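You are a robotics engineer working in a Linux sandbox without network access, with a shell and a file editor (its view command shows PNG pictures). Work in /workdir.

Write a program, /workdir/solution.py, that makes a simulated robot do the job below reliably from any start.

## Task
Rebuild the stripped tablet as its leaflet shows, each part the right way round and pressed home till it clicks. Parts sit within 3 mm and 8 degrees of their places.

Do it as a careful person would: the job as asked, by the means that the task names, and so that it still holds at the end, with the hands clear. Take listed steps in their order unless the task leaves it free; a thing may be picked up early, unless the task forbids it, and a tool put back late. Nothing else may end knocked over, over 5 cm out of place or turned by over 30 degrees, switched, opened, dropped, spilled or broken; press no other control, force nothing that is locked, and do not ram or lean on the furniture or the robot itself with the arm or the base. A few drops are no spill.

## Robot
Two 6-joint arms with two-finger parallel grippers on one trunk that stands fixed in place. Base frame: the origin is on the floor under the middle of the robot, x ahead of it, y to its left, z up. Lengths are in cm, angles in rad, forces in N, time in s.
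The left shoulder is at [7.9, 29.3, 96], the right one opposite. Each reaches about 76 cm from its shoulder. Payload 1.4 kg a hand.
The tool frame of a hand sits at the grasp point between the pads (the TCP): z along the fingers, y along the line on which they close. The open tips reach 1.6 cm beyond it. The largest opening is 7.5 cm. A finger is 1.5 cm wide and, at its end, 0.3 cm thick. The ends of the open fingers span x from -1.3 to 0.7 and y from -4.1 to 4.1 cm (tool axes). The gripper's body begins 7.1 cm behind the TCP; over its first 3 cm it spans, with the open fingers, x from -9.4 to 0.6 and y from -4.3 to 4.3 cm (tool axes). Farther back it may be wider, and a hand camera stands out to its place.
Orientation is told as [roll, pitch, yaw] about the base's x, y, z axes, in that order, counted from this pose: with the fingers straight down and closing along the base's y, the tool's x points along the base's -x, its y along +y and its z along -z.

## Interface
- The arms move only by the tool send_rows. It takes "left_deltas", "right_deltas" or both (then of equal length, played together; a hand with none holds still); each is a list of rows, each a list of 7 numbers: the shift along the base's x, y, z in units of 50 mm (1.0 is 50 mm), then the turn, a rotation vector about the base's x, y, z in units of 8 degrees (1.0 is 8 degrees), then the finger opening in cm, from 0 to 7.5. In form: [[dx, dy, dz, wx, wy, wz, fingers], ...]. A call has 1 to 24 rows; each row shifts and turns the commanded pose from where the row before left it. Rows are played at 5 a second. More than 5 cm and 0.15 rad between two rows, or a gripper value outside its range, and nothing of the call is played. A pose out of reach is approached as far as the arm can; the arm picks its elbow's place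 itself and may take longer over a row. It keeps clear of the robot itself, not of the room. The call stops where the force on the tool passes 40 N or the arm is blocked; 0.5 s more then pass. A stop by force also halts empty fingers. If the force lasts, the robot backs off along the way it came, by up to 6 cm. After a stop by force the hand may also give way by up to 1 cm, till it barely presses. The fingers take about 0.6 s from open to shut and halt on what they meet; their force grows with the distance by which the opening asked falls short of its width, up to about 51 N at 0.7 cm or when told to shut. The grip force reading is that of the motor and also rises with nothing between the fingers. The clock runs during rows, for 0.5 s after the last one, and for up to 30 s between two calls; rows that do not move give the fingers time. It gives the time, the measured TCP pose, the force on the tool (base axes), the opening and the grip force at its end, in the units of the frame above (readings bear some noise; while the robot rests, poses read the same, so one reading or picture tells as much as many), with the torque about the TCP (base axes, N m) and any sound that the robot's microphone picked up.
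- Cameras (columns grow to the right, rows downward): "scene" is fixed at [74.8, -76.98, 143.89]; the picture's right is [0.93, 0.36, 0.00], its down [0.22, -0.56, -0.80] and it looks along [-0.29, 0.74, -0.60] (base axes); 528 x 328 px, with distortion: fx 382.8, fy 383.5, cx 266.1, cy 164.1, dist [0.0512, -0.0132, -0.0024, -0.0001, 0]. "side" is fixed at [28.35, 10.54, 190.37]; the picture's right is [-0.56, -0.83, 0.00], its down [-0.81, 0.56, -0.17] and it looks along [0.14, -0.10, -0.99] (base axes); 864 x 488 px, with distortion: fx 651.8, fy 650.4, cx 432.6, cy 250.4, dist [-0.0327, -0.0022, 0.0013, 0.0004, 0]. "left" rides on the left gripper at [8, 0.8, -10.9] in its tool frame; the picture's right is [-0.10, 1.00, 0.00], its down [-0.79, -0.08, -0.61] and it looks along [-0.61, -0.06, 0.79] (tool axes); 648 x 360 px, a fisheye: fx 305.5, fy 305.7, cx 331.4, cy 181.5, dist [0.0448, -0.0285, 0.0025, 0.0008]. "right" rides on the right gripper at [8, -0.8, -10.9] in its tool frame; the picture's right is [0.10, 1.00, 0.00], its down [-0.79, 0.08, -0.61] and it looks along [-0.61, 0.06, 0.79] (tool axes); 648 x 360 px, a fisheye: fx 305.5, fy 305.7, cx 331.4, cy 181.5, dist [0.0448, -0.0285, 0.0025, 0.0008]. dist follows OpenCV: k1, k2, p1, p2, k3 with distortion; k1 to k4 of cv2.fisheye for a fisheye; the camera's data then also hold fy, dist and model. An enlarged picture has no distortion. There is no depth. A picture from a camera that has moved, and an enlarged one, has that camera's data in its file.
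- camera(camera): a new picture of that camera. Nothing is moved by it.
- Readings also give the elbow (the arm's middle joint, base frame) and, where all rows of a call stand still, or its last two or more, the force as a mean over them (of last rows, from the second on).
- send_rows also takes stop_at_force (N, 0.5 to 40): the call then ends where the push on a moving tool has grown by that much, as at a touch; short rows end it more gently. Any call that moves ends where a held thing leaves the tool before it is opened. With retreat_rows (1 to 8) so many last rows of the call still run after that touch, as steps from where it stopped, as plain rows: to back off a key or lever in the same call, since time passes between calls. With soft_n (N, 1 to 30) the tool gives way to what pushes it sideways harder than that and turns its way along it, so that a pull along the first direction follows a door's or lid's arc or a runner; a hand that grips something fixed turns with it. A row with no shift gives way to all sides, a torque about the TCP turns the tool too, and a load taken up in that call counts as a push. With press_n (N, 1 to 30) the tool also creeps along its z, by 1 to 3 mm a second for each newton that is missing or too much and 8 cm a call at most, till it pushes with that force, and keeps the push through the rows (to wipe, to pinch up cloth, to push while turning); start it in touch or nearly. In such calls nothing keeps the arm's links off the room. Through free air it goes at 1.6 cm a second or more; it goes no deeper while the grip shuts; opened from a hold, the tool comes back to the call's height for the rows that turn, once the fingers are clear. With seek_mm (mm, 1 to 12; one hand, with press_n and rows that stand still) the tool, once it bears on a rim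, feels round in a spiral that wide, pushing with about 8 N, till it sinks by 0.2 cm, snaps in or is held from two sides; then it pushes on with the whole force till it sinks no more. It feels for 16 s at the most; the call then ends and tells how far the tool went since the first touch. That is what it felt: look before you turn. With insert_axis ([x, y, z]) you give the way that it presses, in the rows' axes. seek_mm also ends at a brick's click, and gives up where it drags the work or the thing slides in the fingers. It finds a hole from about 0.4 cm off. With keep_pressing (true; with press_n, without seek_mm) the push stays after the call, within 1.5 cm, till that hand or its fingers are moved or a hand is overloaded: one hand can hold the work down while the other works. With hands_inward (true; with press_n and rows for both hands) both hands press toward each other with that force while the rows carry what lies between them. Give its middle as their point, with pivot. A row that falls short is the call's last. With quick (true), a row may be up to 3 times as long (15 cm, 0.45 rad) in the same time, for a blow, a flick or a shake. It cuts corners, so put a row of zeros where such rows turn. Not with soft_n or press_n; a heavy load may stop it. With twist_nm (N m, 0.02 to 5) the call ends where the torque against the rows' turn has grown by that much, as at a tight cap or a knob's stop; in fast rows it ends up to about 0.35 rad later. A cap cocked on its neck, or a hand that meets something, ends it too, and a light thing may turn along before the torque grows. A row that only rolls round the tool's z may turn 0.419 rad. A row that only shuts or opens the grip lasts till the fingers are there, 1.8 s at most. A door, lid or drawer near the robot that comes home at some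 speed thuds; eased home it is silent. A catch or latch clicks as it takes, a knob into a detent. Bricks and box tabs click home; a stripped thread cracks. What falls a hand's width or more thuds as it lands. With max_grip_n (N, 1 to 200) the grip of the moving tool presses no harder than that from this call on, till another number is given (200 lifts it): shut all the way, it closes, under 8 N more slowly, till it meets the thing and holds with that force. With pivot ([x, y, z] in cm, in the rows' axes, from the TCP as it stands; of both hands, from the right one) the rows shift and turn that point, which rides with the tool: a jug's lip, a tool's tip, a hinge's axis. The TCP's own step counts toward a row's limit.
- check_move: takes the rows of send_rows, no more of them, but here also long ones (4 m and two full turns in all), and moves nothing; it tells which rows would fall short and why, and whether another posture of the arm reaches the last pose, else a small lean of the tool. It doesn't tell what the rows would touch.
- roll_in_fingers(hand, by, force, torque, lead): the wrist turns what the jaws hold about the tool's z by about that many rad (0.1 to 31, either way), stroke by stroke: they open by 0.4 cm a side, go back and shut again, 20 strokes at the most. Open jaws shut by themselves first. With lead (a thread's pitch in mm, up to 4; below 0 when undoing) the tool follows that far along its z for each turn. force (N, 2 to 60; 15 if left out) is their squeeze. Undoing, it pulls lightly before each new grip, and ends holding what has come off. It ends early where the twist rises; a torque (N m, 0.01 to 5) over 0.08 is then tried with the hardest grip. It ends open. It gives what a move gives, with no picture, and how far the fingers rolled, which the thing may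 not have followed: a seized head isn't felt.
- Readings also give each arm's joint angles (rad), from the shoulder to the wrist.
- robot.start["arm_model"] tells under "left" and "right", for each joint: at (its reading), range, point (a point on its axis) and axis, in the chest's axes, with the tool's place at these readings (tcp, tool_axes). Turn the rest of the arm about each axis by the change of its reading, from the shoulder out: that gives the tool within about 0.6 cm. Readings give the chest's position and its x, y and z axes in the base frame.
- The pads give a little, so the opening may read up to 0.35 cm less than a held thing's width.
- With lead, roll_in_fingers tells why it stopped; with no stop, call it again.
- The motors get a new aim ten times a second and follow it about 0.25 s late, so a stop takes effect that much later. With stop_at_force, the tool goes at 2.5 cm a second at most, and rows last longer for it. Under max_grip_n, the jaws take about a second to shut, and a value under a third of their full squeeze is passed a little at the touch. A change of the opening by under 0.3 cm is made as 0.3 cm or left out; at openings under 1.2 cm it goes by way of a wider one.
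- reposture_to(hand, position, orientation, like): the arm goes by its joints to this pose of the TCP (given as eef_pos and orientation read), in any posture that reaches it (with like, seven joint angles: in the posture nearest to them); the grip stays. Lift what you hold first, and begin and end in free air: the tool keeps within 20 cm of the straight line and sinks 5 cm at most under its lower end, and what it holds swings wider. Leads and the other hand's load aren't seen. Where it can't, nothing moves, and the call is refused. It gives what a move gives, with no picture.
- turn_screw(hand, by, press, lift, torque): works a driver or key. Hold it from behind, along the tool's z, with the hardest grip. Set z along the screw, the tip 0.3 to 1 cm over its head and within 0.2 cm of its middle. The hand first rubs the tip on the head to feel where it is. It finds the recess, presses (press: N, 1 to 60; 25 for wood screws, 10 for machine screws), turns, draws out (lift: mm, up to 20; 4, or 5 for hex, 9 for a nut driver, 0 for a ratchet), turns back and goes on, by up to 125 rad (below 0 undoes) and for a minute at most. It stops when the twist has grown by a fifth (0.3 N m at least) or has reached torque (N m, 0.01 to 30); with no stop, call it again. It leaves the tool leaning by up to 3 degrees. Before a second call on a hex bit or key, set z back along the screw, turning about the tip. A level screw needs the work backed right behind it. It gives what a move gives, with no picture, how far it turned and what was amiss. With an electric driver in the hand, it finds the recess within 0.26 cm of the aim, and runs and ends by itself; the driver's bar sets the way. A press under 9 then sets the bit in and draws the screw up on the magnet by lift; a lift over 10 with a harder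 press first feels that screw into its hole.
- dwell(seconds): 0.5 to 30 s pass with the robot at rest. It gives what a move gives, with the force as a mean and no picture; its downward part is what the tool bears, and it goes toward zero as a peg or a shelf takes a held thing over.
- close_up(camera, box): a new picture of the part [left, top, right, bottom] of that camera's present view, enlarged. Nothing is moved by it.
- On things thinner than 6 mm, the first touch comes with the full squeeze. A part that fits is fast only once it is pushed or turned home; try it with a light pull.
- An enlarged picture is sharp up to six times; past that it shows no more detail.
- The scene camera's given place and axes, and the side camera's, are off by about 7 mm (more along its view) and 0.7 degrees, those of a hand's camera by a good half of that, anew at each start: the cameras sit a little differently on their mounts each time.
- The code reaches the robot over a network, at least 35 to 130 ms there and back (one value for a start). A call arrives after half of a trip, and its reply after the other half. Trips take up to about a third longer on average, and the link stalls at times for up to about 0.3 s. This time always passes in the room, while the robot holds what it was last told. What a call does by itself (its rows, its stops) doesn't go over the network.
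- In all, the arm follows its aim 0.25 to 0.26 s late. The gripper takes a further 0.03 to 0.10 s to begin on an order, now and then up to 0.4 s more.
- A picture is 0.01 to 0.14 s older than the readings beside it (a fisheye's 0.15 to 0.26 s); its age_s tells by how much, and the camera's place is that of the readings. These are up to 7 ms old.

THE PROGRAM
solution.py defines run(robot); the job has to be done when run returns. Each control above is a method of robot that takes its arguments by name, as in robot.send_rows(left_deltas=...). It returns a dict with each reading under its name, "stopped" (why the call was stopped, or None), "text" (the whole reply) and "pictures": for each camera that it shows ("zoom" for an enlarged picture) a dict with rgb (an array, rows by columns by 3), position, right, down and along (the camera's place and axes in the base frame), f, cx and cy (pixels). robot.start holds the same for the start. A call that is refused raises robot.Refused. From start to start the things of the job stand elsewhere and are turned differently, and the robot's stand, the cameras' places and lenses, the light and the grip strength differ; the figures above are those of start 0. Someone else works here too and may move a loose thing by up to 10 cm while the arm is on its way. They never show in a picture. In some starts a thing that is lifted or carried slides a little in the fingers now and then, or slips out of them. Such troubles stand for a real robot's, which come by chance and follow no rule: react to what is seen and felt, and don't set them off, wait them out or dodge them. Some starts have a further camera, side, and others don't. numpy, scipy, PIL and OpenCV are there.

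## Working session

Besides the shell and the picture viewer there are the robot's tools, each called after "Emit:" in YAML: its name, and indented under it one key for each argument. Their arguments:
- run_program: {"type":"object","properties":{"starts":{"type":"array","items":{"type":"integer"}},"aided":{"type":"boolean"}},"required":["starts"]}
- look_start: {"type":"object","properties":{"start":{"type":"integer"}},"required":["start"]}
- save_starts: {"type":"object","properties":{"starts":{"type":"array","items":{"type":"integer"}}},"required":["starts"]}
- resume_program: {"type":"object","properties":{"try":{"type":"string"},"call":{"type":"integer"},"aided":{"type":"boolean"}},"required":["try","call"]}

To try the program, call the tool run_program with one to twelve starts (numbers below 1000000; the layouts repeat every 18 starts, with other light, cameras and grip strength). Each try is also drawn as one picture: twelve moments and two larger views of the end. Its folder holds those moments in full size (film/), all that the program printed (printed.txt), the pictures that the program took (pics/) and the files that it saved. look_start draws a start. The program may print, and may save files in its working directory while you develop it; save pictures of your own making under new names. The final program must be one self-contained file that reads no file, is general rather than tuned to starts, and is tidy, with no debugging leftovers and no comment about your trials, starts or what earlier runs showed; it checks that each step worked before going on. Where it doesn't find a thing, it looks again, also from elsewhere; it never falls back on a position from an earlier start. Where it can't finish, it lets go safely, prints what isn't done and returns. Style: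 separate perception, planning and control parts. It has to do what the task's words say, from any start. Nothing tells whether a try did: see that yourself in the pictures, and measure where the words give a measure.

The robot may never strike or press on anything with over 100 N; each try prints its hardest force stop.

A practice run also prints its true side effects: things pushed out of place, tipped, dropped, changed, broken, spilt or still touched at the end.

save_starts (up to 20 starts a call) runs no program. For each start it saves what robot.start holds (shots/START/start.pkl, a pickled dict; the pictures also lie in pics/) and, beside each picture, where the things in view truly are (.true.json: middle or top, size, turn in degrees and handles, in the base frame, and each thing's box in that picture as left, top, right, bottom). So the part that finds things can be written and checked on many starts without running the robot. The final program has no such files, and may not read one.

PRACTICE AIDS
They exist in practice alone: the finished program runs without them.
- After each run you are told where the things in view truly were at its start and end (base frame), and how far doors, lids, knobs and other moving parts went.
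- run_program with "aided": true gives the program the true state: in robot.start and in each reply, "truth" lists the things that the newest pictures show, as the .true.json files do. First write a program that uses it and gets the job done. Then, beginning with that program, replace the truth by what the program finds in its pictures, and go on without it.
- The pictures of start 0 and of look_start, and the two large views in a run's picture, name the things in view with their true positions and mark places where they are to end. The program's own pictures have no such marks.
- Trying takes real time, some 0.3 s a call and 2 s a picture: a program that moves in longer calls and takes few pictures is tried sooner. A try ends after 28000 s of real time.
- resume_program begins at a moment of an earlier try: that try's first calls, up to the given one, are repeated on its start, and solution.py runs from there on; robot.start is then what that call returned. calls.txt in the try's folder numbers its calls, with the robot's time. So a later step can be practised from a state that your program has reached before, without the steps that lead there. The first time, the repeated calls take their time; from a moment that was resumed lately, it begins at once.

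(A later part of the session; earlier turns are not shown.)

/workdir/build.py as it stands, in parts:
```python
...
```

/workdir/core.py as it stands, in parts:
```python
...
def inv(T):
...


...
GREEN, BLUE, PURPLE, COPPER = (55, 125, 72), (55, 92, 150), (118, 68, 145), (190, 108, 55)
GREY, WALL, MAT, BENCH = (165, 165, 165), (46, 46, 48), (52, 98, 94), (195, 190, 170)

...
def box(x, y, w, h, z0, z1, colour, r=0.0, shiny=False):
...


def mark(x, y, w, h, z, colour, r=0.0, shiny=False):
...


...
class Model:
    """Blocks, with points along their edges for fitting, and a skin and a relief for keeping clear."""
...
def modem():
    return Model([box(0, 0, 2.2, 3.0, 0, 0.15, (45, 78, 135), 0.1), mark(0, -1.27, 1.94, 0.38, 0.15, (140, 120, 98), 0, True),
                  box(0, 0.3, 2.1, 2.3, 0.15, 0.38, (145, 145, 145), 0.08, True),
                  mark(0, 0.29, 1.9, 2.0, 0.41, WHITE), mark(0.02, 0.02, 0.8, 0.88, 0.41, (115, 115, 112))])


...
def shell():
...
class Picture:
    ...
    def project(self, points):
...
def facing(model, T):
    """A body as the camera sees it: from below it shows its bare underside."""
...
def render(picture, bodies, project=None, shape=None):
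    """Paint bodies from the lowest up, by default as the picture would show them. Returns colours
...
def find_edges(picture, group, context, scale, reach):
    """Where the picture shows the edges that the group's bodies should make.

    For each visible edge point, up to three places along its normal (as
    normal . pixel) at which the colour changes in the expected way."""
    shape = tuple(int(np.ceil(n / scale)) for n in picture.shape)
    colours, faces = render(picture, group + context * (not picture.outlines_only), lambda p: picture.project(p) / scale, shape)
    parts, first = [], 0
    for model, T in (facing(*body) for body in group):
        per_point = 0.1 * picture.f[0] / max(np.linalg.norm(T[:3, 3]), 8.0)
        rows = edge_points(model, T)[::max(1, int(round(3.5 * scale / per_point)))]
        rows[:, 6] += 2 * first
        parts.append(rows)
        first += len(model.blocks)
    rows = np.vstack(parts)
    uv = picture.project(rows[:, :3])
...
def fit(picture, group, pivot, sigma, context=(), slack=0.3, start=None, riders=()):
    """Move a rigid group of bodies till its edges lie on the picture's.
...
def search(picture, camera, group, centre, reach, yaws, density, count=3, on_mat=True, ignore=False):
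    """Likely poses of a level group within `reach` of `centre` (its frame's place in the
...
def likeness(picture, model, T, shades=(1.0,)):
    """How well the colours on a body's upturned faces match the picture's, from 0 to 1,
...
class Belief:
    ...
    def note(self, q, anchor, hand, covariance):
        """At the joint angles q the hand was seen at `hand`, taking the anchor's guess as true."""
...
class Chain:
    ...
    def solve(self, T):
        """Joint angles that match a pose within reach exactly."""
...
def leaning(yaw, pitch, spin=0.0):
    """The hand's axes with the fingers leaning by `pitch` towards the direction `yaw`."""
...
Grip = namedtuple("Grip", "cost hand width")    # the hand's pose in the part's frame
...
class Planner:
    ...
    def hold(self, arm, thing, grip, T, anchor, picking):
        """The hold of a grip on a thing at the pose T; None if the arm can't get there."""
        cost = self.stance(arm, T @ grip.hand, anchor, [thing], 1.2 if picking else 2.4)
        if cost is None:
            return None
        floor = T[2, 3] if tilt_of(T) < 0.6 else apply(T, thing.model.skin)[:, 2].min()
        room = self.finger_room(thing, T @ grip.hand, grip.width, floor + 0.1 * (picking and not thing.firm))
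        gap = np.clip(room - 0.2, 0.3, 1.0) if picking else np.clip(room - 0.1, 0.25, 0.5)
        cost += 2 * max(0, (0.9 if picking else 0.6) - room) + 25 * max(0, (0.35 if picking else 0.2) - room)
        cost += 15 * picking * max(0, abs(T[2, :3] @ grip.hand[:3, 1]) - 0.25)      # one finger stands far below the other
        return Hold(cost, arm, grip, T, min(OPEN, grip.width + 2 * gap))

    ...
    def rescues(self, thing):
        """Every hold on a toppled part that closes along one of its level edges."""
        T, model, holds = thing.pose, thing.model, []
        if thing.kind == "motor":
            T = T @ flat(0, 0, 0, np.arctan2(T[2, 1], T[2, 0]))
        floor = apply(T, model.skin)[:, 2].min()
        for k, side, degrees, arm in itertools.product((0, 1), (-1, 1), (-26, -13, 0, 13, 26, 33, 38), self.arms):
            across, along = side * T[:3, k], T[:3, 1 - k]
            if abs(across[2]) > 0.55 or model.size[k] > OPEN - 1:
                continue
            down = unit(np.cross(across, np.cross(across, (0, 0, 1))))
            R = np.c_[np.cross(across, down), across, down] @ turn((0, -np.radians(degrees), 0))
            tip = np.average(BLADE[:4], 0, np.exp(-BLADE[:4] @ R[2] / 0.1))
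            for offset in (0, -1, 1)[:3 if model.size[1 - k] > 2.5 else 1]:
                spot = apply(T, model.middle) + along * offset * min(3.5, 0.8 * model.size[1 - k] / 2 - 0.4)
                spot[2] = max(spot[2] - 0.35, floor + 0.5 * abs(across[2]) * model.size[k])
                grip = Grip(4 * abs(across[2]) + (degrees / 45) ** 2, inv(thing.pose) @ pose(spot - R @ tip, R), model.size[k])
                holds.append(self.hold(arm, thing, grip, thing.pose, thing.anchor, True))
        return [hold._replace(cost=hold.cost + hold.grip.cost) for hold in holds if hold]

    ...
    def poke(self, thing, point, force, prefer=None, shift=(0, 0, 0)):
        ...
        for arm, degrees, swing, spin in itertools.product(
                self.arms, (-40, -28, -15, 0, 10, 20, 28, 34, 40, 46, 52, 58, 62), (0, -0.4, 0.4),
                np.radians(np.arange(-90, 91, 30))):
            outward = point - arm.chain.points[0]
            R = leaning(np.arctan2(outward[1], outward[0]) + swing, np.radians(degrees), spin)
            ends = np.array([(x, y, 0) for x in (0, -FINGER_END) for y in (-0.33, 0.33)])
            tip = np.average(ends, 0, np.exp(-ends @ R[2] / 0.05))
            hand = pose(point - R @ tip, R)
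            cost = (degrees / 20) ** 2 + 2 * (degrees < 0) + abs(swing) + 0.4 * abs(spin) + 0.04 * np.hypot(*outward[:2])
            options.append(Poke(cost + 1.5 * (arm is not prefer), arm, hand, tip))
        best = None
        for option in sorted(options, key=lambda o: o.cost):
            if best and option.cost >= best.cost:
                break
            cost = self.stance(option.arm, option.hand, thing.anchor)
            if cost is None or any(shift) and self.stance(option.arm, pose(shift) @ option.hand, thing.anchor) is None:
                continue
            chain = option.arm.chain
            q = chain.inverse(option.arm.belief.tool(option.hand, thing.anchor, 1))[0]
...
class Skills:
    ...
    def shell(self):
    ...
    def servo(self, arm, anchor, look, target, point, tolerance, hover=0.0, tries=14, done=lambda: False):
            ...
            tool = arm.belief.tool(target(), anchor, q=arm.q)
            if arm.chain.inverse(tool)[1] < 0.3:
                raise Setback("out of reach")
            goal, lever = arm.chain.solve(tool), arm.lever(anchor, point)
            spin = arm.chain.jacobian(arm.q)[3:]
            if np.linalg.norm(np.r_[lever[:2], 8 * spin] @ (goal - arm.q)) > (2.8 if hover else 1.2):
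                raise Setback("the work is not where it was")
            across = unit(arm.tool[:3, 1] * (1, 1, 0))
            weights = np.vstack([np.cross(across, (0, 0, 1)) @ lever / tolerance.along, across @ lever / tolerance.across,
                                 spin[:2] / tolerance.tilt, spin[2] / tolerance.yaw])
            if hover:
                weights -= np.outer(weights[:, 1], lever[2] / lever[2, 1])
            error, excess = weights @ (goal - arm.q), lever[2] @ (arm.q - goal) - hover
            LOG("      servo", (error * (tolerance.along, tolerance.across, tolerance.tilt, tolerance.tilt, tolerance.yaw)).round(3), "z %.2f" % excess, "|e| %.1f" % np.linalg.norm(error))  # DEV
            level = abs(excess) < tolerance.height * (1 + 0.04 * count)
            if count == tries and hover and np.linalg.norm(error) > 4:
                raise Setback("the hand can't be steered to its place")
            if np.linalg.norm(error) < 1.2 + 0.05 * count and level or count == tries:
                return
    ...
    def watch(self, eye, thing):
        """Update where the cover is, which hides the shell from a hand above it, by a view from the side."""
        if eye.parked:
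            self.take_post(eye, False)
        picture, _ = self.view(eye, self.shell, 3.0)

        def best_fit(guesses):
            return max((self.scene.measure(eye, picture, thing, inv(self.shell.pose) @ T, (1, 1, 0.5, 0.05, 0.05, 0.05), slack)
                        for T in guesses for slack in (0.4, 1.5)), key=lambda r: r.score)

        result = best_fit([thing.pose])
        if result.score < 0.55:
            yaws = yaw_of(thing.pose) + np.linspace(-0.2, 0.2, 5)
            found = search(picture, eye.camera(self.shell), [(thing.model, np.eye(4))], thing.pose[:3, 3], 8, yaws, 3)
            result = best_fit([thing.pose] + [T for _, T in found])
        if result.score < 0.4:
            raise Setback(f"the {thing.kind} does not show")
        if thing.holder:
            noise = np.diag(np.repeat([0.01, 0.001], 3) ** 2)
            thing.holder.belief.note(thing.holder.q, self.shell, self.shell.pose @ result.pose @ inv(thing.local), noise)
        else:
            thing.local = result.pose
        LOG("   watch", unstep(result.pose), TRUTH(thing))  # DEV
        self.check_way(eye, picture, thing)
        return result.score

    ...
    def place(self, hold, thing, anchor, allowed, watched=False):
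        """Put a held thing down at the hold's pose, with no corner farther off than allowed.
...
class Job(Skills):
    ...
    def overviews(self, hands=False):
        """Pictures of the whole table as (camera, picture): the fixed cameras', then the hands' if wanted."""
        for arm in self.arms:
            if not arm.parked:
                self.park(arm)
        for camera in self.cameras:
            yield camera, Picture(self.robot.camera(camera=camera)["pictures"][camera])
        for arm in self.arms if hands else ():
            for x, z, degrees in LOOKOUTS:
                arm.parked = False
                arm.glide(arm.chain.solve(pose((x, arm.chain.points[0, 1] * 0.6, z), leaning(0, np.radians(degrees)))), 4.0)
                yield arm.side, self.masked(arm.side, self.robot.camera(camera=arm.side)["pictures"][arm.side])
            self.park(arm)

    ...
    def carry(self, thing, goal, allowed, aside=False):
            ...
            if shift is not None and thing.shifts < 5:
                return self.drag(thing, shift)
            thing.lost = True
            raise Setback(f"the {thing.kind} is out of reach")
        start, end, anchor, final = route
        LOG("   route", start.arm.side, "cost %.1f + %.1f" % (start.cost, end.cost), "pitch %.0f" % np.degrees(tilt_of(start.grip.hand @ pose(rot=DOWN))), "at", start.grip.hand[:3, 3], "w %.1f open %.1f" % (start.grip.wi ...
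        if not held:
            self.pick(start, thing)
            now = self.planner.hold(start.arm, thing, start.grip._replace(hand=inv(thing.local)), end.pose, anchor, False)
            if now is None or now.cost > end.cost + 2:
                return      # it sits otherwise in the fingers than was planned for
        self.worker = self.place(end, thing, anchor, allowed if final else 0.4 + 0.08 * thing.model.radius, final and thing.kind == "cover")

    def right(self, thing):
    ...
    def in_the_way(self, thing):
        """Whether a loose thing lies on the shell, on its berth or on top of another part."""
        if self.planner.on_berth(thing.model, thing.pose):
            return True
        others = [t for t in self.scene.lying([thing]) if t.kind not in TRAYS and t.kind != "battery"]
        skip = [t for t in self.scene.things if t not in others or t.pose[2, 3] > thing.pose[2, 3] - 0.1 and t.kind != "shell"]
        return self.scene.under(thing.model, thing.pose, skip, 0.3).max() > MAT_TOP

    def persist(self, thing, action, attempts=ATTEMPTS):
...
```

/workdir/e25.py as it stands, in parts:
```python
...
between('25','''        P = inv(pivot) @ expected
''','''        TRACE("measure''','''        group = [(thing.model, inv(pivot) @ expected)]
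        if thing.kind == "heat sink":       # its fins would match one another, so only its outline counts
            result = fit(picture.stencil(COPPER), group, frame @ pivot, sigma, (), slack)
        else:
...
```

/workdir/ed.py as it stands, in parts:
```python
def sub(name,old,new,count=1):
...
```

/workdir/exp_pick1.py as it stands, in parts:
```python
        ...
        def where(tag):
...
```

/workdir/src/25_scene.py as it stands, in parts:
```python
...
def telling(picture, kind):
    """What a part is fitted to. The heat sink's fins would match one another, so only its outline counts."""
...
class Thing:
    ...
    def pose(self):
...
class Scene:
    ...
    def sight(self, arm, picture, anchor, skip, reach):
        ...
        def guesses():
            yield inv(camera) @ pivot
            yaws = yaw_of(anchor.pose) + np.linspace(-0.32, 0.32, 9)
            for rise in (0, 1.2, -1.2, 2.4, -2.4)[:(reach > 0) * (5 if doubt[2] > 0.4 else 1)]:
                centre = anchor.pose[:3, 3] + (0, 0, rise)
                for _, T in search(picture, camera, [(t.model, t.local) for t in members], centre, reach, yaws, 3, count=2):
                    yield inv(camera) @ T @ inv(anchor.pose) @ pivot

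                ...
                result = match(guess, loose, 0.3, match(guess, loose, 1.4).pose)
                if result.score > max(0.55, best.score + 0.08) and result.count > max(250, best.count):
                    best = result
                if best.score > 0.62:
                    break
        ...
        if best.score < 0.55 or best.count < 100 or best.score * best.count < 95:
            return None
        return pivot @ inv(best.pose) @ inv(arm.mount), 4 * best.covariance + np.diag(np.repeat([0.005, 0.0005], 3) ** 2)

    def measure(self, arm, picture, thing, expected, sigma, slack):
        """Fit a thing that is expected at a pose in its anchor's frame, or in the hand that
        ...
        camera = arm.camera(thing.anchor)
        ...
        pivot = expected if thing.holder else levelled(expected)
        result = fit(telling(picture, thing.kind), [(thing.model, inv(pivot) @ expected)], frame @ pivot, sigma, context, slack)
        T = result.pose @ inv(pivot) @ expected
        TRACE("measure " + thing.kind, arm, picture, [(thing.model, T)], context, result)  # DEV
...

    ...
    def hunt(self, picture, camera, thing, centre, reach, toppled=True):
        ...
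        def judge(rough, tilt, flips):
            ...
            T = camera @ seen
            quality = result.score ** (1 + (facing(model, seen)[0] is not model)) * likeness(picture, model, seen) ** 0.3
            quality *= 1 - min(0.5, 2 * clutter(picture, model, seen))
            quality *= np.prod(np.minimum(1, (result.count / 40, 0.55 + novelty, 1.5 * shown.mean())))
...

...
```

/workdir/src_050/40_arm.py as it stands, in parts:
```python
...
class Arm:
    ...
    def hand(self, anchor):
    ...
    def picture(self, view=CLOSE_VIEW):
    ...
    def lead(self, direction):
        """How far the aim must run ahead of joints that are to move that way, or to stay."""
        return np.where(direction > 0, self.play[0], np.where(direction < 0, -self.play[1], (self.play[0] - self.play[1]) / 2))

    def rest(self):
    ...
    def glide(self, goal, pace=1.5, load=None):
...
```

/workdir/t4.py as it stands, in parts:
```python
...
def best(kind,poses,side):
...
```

```bash
cd /workdir; cat > e47.py <<'EOF'
from ed import *
sub('10','GREY, WALL, MAT, BENCH = (165, 165, 165), (46, 46, 48), (52, 98, 94), (195, 190, 170)','GREY, WALL, MAT = (165, 165, 165), (46, 46, 48), (52, 98, 94)')
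sub('10','''    return Model([box(0, 0, 2.2, 3.0, 0, 0.15, (45, 78, 135), 0.1), mark(0, -1.27, 1.94, 0.38, 0.15, (140, 120, 98), 0, True),
''','''    return Model([box(0, 0, 2.2, 3.0, 0, 0.15, (45, 78, 135), 0.1),
                  mark(0, -1.27, 1.94, 0.38, 0.15, (140, 120, 98), 0, True),
''')
sub('20','''    colours, faces = render(picture, group + context * (not picture.outlines_only), lambda p: picture.project(p) / scale, shape)
''','''    bodies = group + context * (not picture.outlines_only)
    colours, faces = render(picture, bodies, lambda p: picture.project(p) / scale, shape)
''')
sub('25','''                for _, T in search(picture, camera, [(t.model, t.local) for t in members], centre, reach, yaws, 3, count=2):
''','''                bodies = [(t.model, t.local) for t in members]
                for _, T in search(picture, camera, bodies, centre, reach, yaws, 3, count=2):
''')
sub('25','''        return pivot @ inv(best.pose) @ inv(arm.mount), 4 * best.covariance + np.diag(np.repeat([0.005, 0.0005], 3) ** 2)
''','''        covariance = 4 * best.covariance + np.diag(np.repeat([0.005, 0.0005], 3) ** 2)
        return pivot @ inv(best.pose) @ inv(arm.mount), covariance
''')
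sub('25','''        result = fit(telling(picture, thing.kind), [(thing.model, inv(pivot) @ expected)], frame @ pivot, sigma, context, slack)
''','''        group = [(thing.model, inv(pivot) @ expected)]
        result = fit(telling(picture, thing.kind), group, frame @ pivot, sigma, context, slack)
''')
sub('25','''            quality = result.score ** (1 + (facing(model, seen)[0] is not model)) * likeness(picture, model, seen) ** 0.3
''','''            upside_down = facing(model, seen)[0] is not model
            quality = result.score ** (1 + upside_down) * likeness(picture, model, seen) ** 0.3
''')
sub('35','''        cost += 15 * picking * max(0, abs(T[2, :3] @ grip.hand[:3, 1]) - 0.25)      # one finger stands far below the other
''','''        cost += 15 * picking * max(0, abs(T[2, :3] @ grip.hand[:3, 1]) - 0.25)      # one finger far below the other
''')
sub('35','''                grip = Grip(4 * abs(across[2]) + (degrees / 45) ** 2, inv(thing.pose) @ pose(spot - R @ tip, R), model.size[k])
''','''                hand = inv(thing.pose) @ pose(spot - R @ tip, R)
                grip = Grip(4 * abs(across[2]) + (degrees / 45) ** 2, hand, model.size[k])
''')
sub('35','''            cost = (degrees / 20) ** 2 + 2 * (degrees < 0) + abs(swing) + 0.4 * abs(spin) + 0.04 * np.hypot(*outward[:2])
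''','''            cost = (degrees / 20) ** 2 + 2 * (degrees < 0) + abs(swing) + 0.4 * abs(spin)
            cost += 0.04 * np.hypot(*outward[:2])
''')
sub('40','''        return np.where(direction > 0, self.play[0], np.where(direction < 0, -self.play[1], (self.play[0] - self.play[1]) / 2))
''','''        up, down = self.play
        return np.where(direction > 0, up, np.where(direction < 0, -down, (up - down) / 2))
''')
sub('50','''            weights = np.vstack([np.cross(across, (0, 0, 1)) @ lever / tolerance.along, across @ lever / tolerance.across,
                                 spin[:2] / tolerance.tilt, spin[2] / tolerance.yaw])
''','''            weights = np.vstack([np.cross(across, (0, 0, 1)) @ lever / tolerance.along,
                                 across @ lever / tolerance.across, spin[:2] / tolerance.tilt, spin[2] / tolerance.yaw])
''')
sub('50','''            return max((self.scene.measure(eye, picture, thing, inv(self.shell.pose) @ T, (1, 1, 0.5, 0.05, 0.05, 0.05), slack)
''','''            sigma = 1, 1, 0.5, 0.05, 0.05, 0.05
            return max((self.scene.measure(eye, picture, thing, inv(self.shell.pose) @ T, sigma, slack)
''')
sub('50','''            noise = np.diag(np.repeat([0.01, 0.001], 3) ** 2)
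            thing.holder.belief.note(thing.holder.q, self.shell, self.shell.pose @ result.pose @ inv(thing.local), noise)
''','''            hand, noise = self.shell.pose @ result.pose @ inv(thing.local), np.diag(np.repeat([0.01, 0.001], 3) ** 2)
            thing.holder.belief.note(thing.holder.q, self.shell, hand, noise)
''')
sub('60','''                arm.glide(arm.chain.solve(pose((x, arm.chain.points[0, 1] * 0.6, z), leaning(0, np.radians(degrees)))), 4.0)
''','''                lookout = pose((x, arm.chain.points[0, 1] * 0.6, z), leaning(0, np.radians(degrees)))
                arm.glide(arm.chain.solve(lookout), 4.0)
''')
sub('60','''            now = self.planner.hold(start.arm, thing, start.grip._replace(hand=inv(thing.local)), end.pose, anchor, False)
''','''            grip = start.grip._replace(hand=inv(thing.local))
            now = self.planner.hold(start.arm, thing, grip, end.pose, anchor, False)
''')
sub('60','''        self.worker = self.place(end, thing, anchor, allowed if final else 0.4 + 0.08 * thing.model.radius, final and thing.kind == "cover")
''','''        allowed = allowed if final else 0.4 + 0.08 * thing.model.radius
        self.worker = self.place(end, thing, anchor, allowed, final and thing.kind == "cover")
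''')
sub('60','''        skip = [t for t in self.scene.things if t not in others or t.pose[2, 3] > thing.pose[2, 3] - 0.1 and t.kind != "shell"]
''','''        skip = [t for t in self.scene.things
                if t not in others or t.pose[2, 3] > thing.pose[2, 3] - 0.1 and t.kind != "shell"]
''')
EOF
cp -r src src_e46; python e47.py; python build.py final; python tidy.py; grep -n "self.play" src/40_arm.py; cat src/25_scene.py | sed -n 120,260p
```

```text
2810 lines
once: []
once names: []
once attrs: []
imports: []
long: []
words: [(893, '"""The standard deviation that is left in the error."""')]
blank: [] trail []
45:        self.play = np.array([PLAY, PLAY])      # going up, going down
110:            trouble = self.play_rows(rows[first:first + 24], **options)
121:            self.play_rows([[*(0.25 * away).tolist(), 0, 0, 0, self.opening]] * 4)
154:        up, down = self.play
180:            self.play[row] += np.where(direction == way, 0.35 * (lag - self.play[row]), 0)
    def off_mat(self, points, margin=0):
        return (np.abs(apply(inv(self.mat), points)[:, :2] - MAT_MIDDLE) - margin > MAT_HALF).any(1)

    def ground(self, points, skip=(), overhead=True):
        """The height of whatever is topmost at each point, with or without what juts out overhead."""
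        heights = MAT_TOP - MAT_THICKNESS * self.off_mat(points)
        for thing in self.lying(skip):
            T = thing.pose
            if np.linalg.norm(points[:, :2] - T[:2, 3], axis=1).min() < thing.model.radius + 0.5:
                local = apply(inv(T), points)
                tops = points[:, 2] + thing.model.height(local) - local[:, 2]
                heights = np.maximum(heights, tops * (overhead | (local[:, 2] > -0.25) | (thing.model.level < 0)))
        return heights

    def under(self, model, T, skip=(), margin=0.0):
        """The ground's heights over a model's footprint, widened by a margin."""
        x, y = (np.linspace(-half, half, int(half / 0.2) + 3) for half in model.size[:2] / 2 + margin)
        return self.ground(apply(T, np.stack(np.broadcast_arrays(x[:, None], y, 0), -1).reshape(-1, 3)), skip)

    def ceiling(self, points, margin):
        """The top of the tallest thing that comes within a margin of each point, as seen from above."""
        heights = np.full(len(points), MAT_TOP)
        for thing in self.lying():
            frame = inv(levelled(thing.pose))
            outline, local = apply(frame @ thing.pose, thing.model.skin)[:, :2], apply(frame, points)[:, :2]
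            near = ((local > outline.min(0) - margin) & (local < outline.max(0) + margin)).all(1)
            heights[near] = np.maximum(heights[near], thing.top)
        return heights

    def clearance(self, thing, T):
        """How high over the ground a thing would be at a pose. What only touches its flanks doesn't count."""
        points = apply(T, thing.model.skin)
        inward = (apply(T, thing.model.middle) - points) * (1, 1, 0)
        drawn = points + inward * np.minimum(1, 0.2 / (np.linalg.norm(inward, axis=1, keepdims=True) + 1e-9))
        return (points[:, 2] - self.ground(drawn, [thing], False)).min()

    def unrest(self, thing, T):
        """How far a thing's middle would sink if it tipped a little from a pose."""
        middle = pose(apply(T, thing.model.middle))
        tips = [middle @ pose(rot=turn(angle * np.array([np.cos(way), np.sin(way), 0]))) @ inv(middle) @ T
                for angle in (0.25, 0.6) for way in yaw_of(T) + np.arange(4) * np.pi / 2]
        return max(0, max(self.clearance(thing, U) for U in tips) - self.clearance(thing, T))

    def settle(self, thing, T, camera, span):
        """A pose moved along a camera's line of sight, by up to `span` in height, till the thing touches the ground."""
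        rises = np.arange(-span, span, 0.1)
        gaps = np.array([self.clearance(thing, at_height(T, camera, T[2, 3] + rise)) for rise in rises])
        best = np.argmin(np.maximum(np.abs(gaps), 0.05) + 0.03 * np.abs(rises))
        return at_height(T, camera, T[2, 3] + rises[best] - np.clip(gaps[best], -0.1, 0.1))

    def balanced(self, thing, T):
        """Whether the ground bears a level thing on all sides of its middle."""
        reach = 0.12 * thing.model.size[:2]
        under = self.ground(apply(T, np.c_[rounded(0, 0, *2 * reach), np.zeros(4)]), [thing])
        return under.min() > T[2, 3] - 0.04

    # -- looking

    def bodies(self, arm, camera, skip):
        """The known things but those to skip, in the camera's frame."""
        return [(t.model, inv(arm.mount) @ t.local if t.holder is arm else inv(camera) @ t.pose)
                for t in self.things if not t.lost and t not in skip]

    def sight(self, arm, picture, anchor, skip, reach):
        """Where a picture shows the hand to be, as (pose, covariance), by the things that ride
        on an anchor. They are searched for within `reach` if need be. None if they don't show."""
        members = [t for t in self.lying(skip) if t.anchor is anchor and t.riding]
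        if not members:
            return None
        believed, doubt = arm.hand(anchor), arm.belief.doubt(arm.q, anchor)
        camera, pivot = believed @ arm.mount, flat(*believed[:3, 3])
        group = [(t.model, inv(pivot) @ t.pose) for t in members]
        held = [t for t in self.things if t.holder is arm]
        context = [(t.model, inv(arm.mount) @ t.local) for t in held]
        riders = [(m, inv(pivot) @ camera @ T) for m, T in self.bodies(arm, camera, members + held)]

        def match(guess, sigma, slack, start=None):
            return fit(picture, group, guess, sigma, context, slack, start, riders)

        def guesses():
            yield inv(camera) @ pivot
            yaws = yaw_of(anchor.pose) + np.linspace(-0.32, 0.32, 9)
            for rise in (0, 1.2, -1.2, 2.4, -2.4)[:(reach > 0) * (5 if doubt[2] > 0.4 else 1)]:
                centre = anchor.pose[:3, 3] + (0, 0, rise)
                bodies = [(t.model, t.local) for t in members]
                for _, T in search(picture, camera, bodies, centre, reach, yaws, 3, count=2):
                    yield inv(camera) @ T @ inv(anchor.pose) @ pivot

        best = match(inv(camera) @ pivot, 2 * doubt, 0.1 if doubt[:3].max() < 0.15 else 0.5)
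        if best.score < 0.8 and doubt[:3].max() < 0.15:
            best = max(best, match(inv(camera) @ pivot, 2 * doubt, 0.5), key=lambda r: r.score)
        if best.score < 0.75 and (best.count > 200 * best.score or doubt[0] > 0.8):
            loose = np.maximum(3 * doubt, (2, 2, 0.3, 0.015, 0.015, 0.1))
            for guess in guesses():
                result = match(guess, loose, 0.3, match(guess, loose, 1.4).pose)
                if result.score > max(0.55, best.score + 0.08) and result.count > max(250, best.count):
                    best = result
                if best.score > 0.62:
                    break
        TRACE("sight", arm, picture, [(m, best.pose @ P) for m, P in group], context + [(m, best.pose @ P) for m, P in riders], best)  # DEV
        if best.score < 0.55 or best.count < 100 or best.score * best.count < 95:
            return None
        covariance = 4 * best.covariance + np.diag(np.repeat([0.005, 0.0005], 3) ** 2)
        return pivot @ inv(best.pose) @ inv(arm.mount), covariance

    def measure(self, arm, picture, thing, expected, sigma, slack):
        """Fit a thing that is expected at a pose in its anchor's frame, or in the hand that
        holds it. The result's pose is in that same frame."""
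        camera = arm.camera(thing.anchor)
        frame = inv(arm.mount) if thing.holder is arm else inv(camera) @ thing.anchor.pose
        context = self.bodies(arm, camera, [thing])
        pivot = expected if thing.holder else levelled(expected)
        group = [(thing.model, inv(pivot) @ expected)]
        result = fit(telling(picture, thing.kind), group, frame @ pivot, sigma, context, slack)
        T = result.pose @ inv(pivot) @ expected
        TRACE("measure " + thing.kind, arm, picture, [(thing.model, T)], context, result)  # DEV
        quality = result.score * min(1.0, result.count / 25, 4 * likeness(picture, thing.model, T, (1.0, 0.4)))
        return result._replace(pose=alike(thing.kind, inv(frame) @ T, expected), score=quality)

    def track(self, arm, picture, thing, grounded):
        """Fit a lying thing near where it was. `grounded` tells that the picture also shows where
        the ground is. Returns the fit's quality, its pose in the anchor's frame and whether it is firm."""
        def attempt(local, firm, height, tilt, reaches=((0.35, 0.1), (1.2, 0.3))):
            best = None
            for slack, spin in reaches:
                result = self.measure(arm, picture, thing, local, (slack, slack, height, tilt, tilt, spin), slack)
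                best = result if best is None or result.score > best.score else best
                if best.score > 0.7:
                    break
            return best.score, levelled(best.pose, local[2, 3]) if firm else best.pose, firm

        if grounded and thing.firm:
            return attempt(thing.local, True, 0.03, 0.006)
        score, local, _ = attempt(thing.local, False, 0.3, 0.06)
        if not grounded or thing.kind == "cover":
            return score, local, thing.firm
        frame, camera = thing.anchor.pose, arm.camera(thing.anchor)
        resting = inv(frame) @ self.settle(thing, frame @ local, camera, 0.8)
        options = [(0, (score, local, False)), (0.06, attempt(resting, False, 0.05, 0.06, [(0.2, 0.1)]))]
        if tilt_of(local) < 0.3:
            T = self.settle(thing, frame @ levelled(local), camera, 0.8)
```

```bash
cd /workdir; cp solution.py final_051.py; python build.py dev "noside={167:True,174:True}"; cat solution.py; cp -r src src_051
```

```text
import sys; sys.path.insert(0,'/workdir')
import dev
def run(robot): dev.main(robot,noside={167:True,174:True})
```

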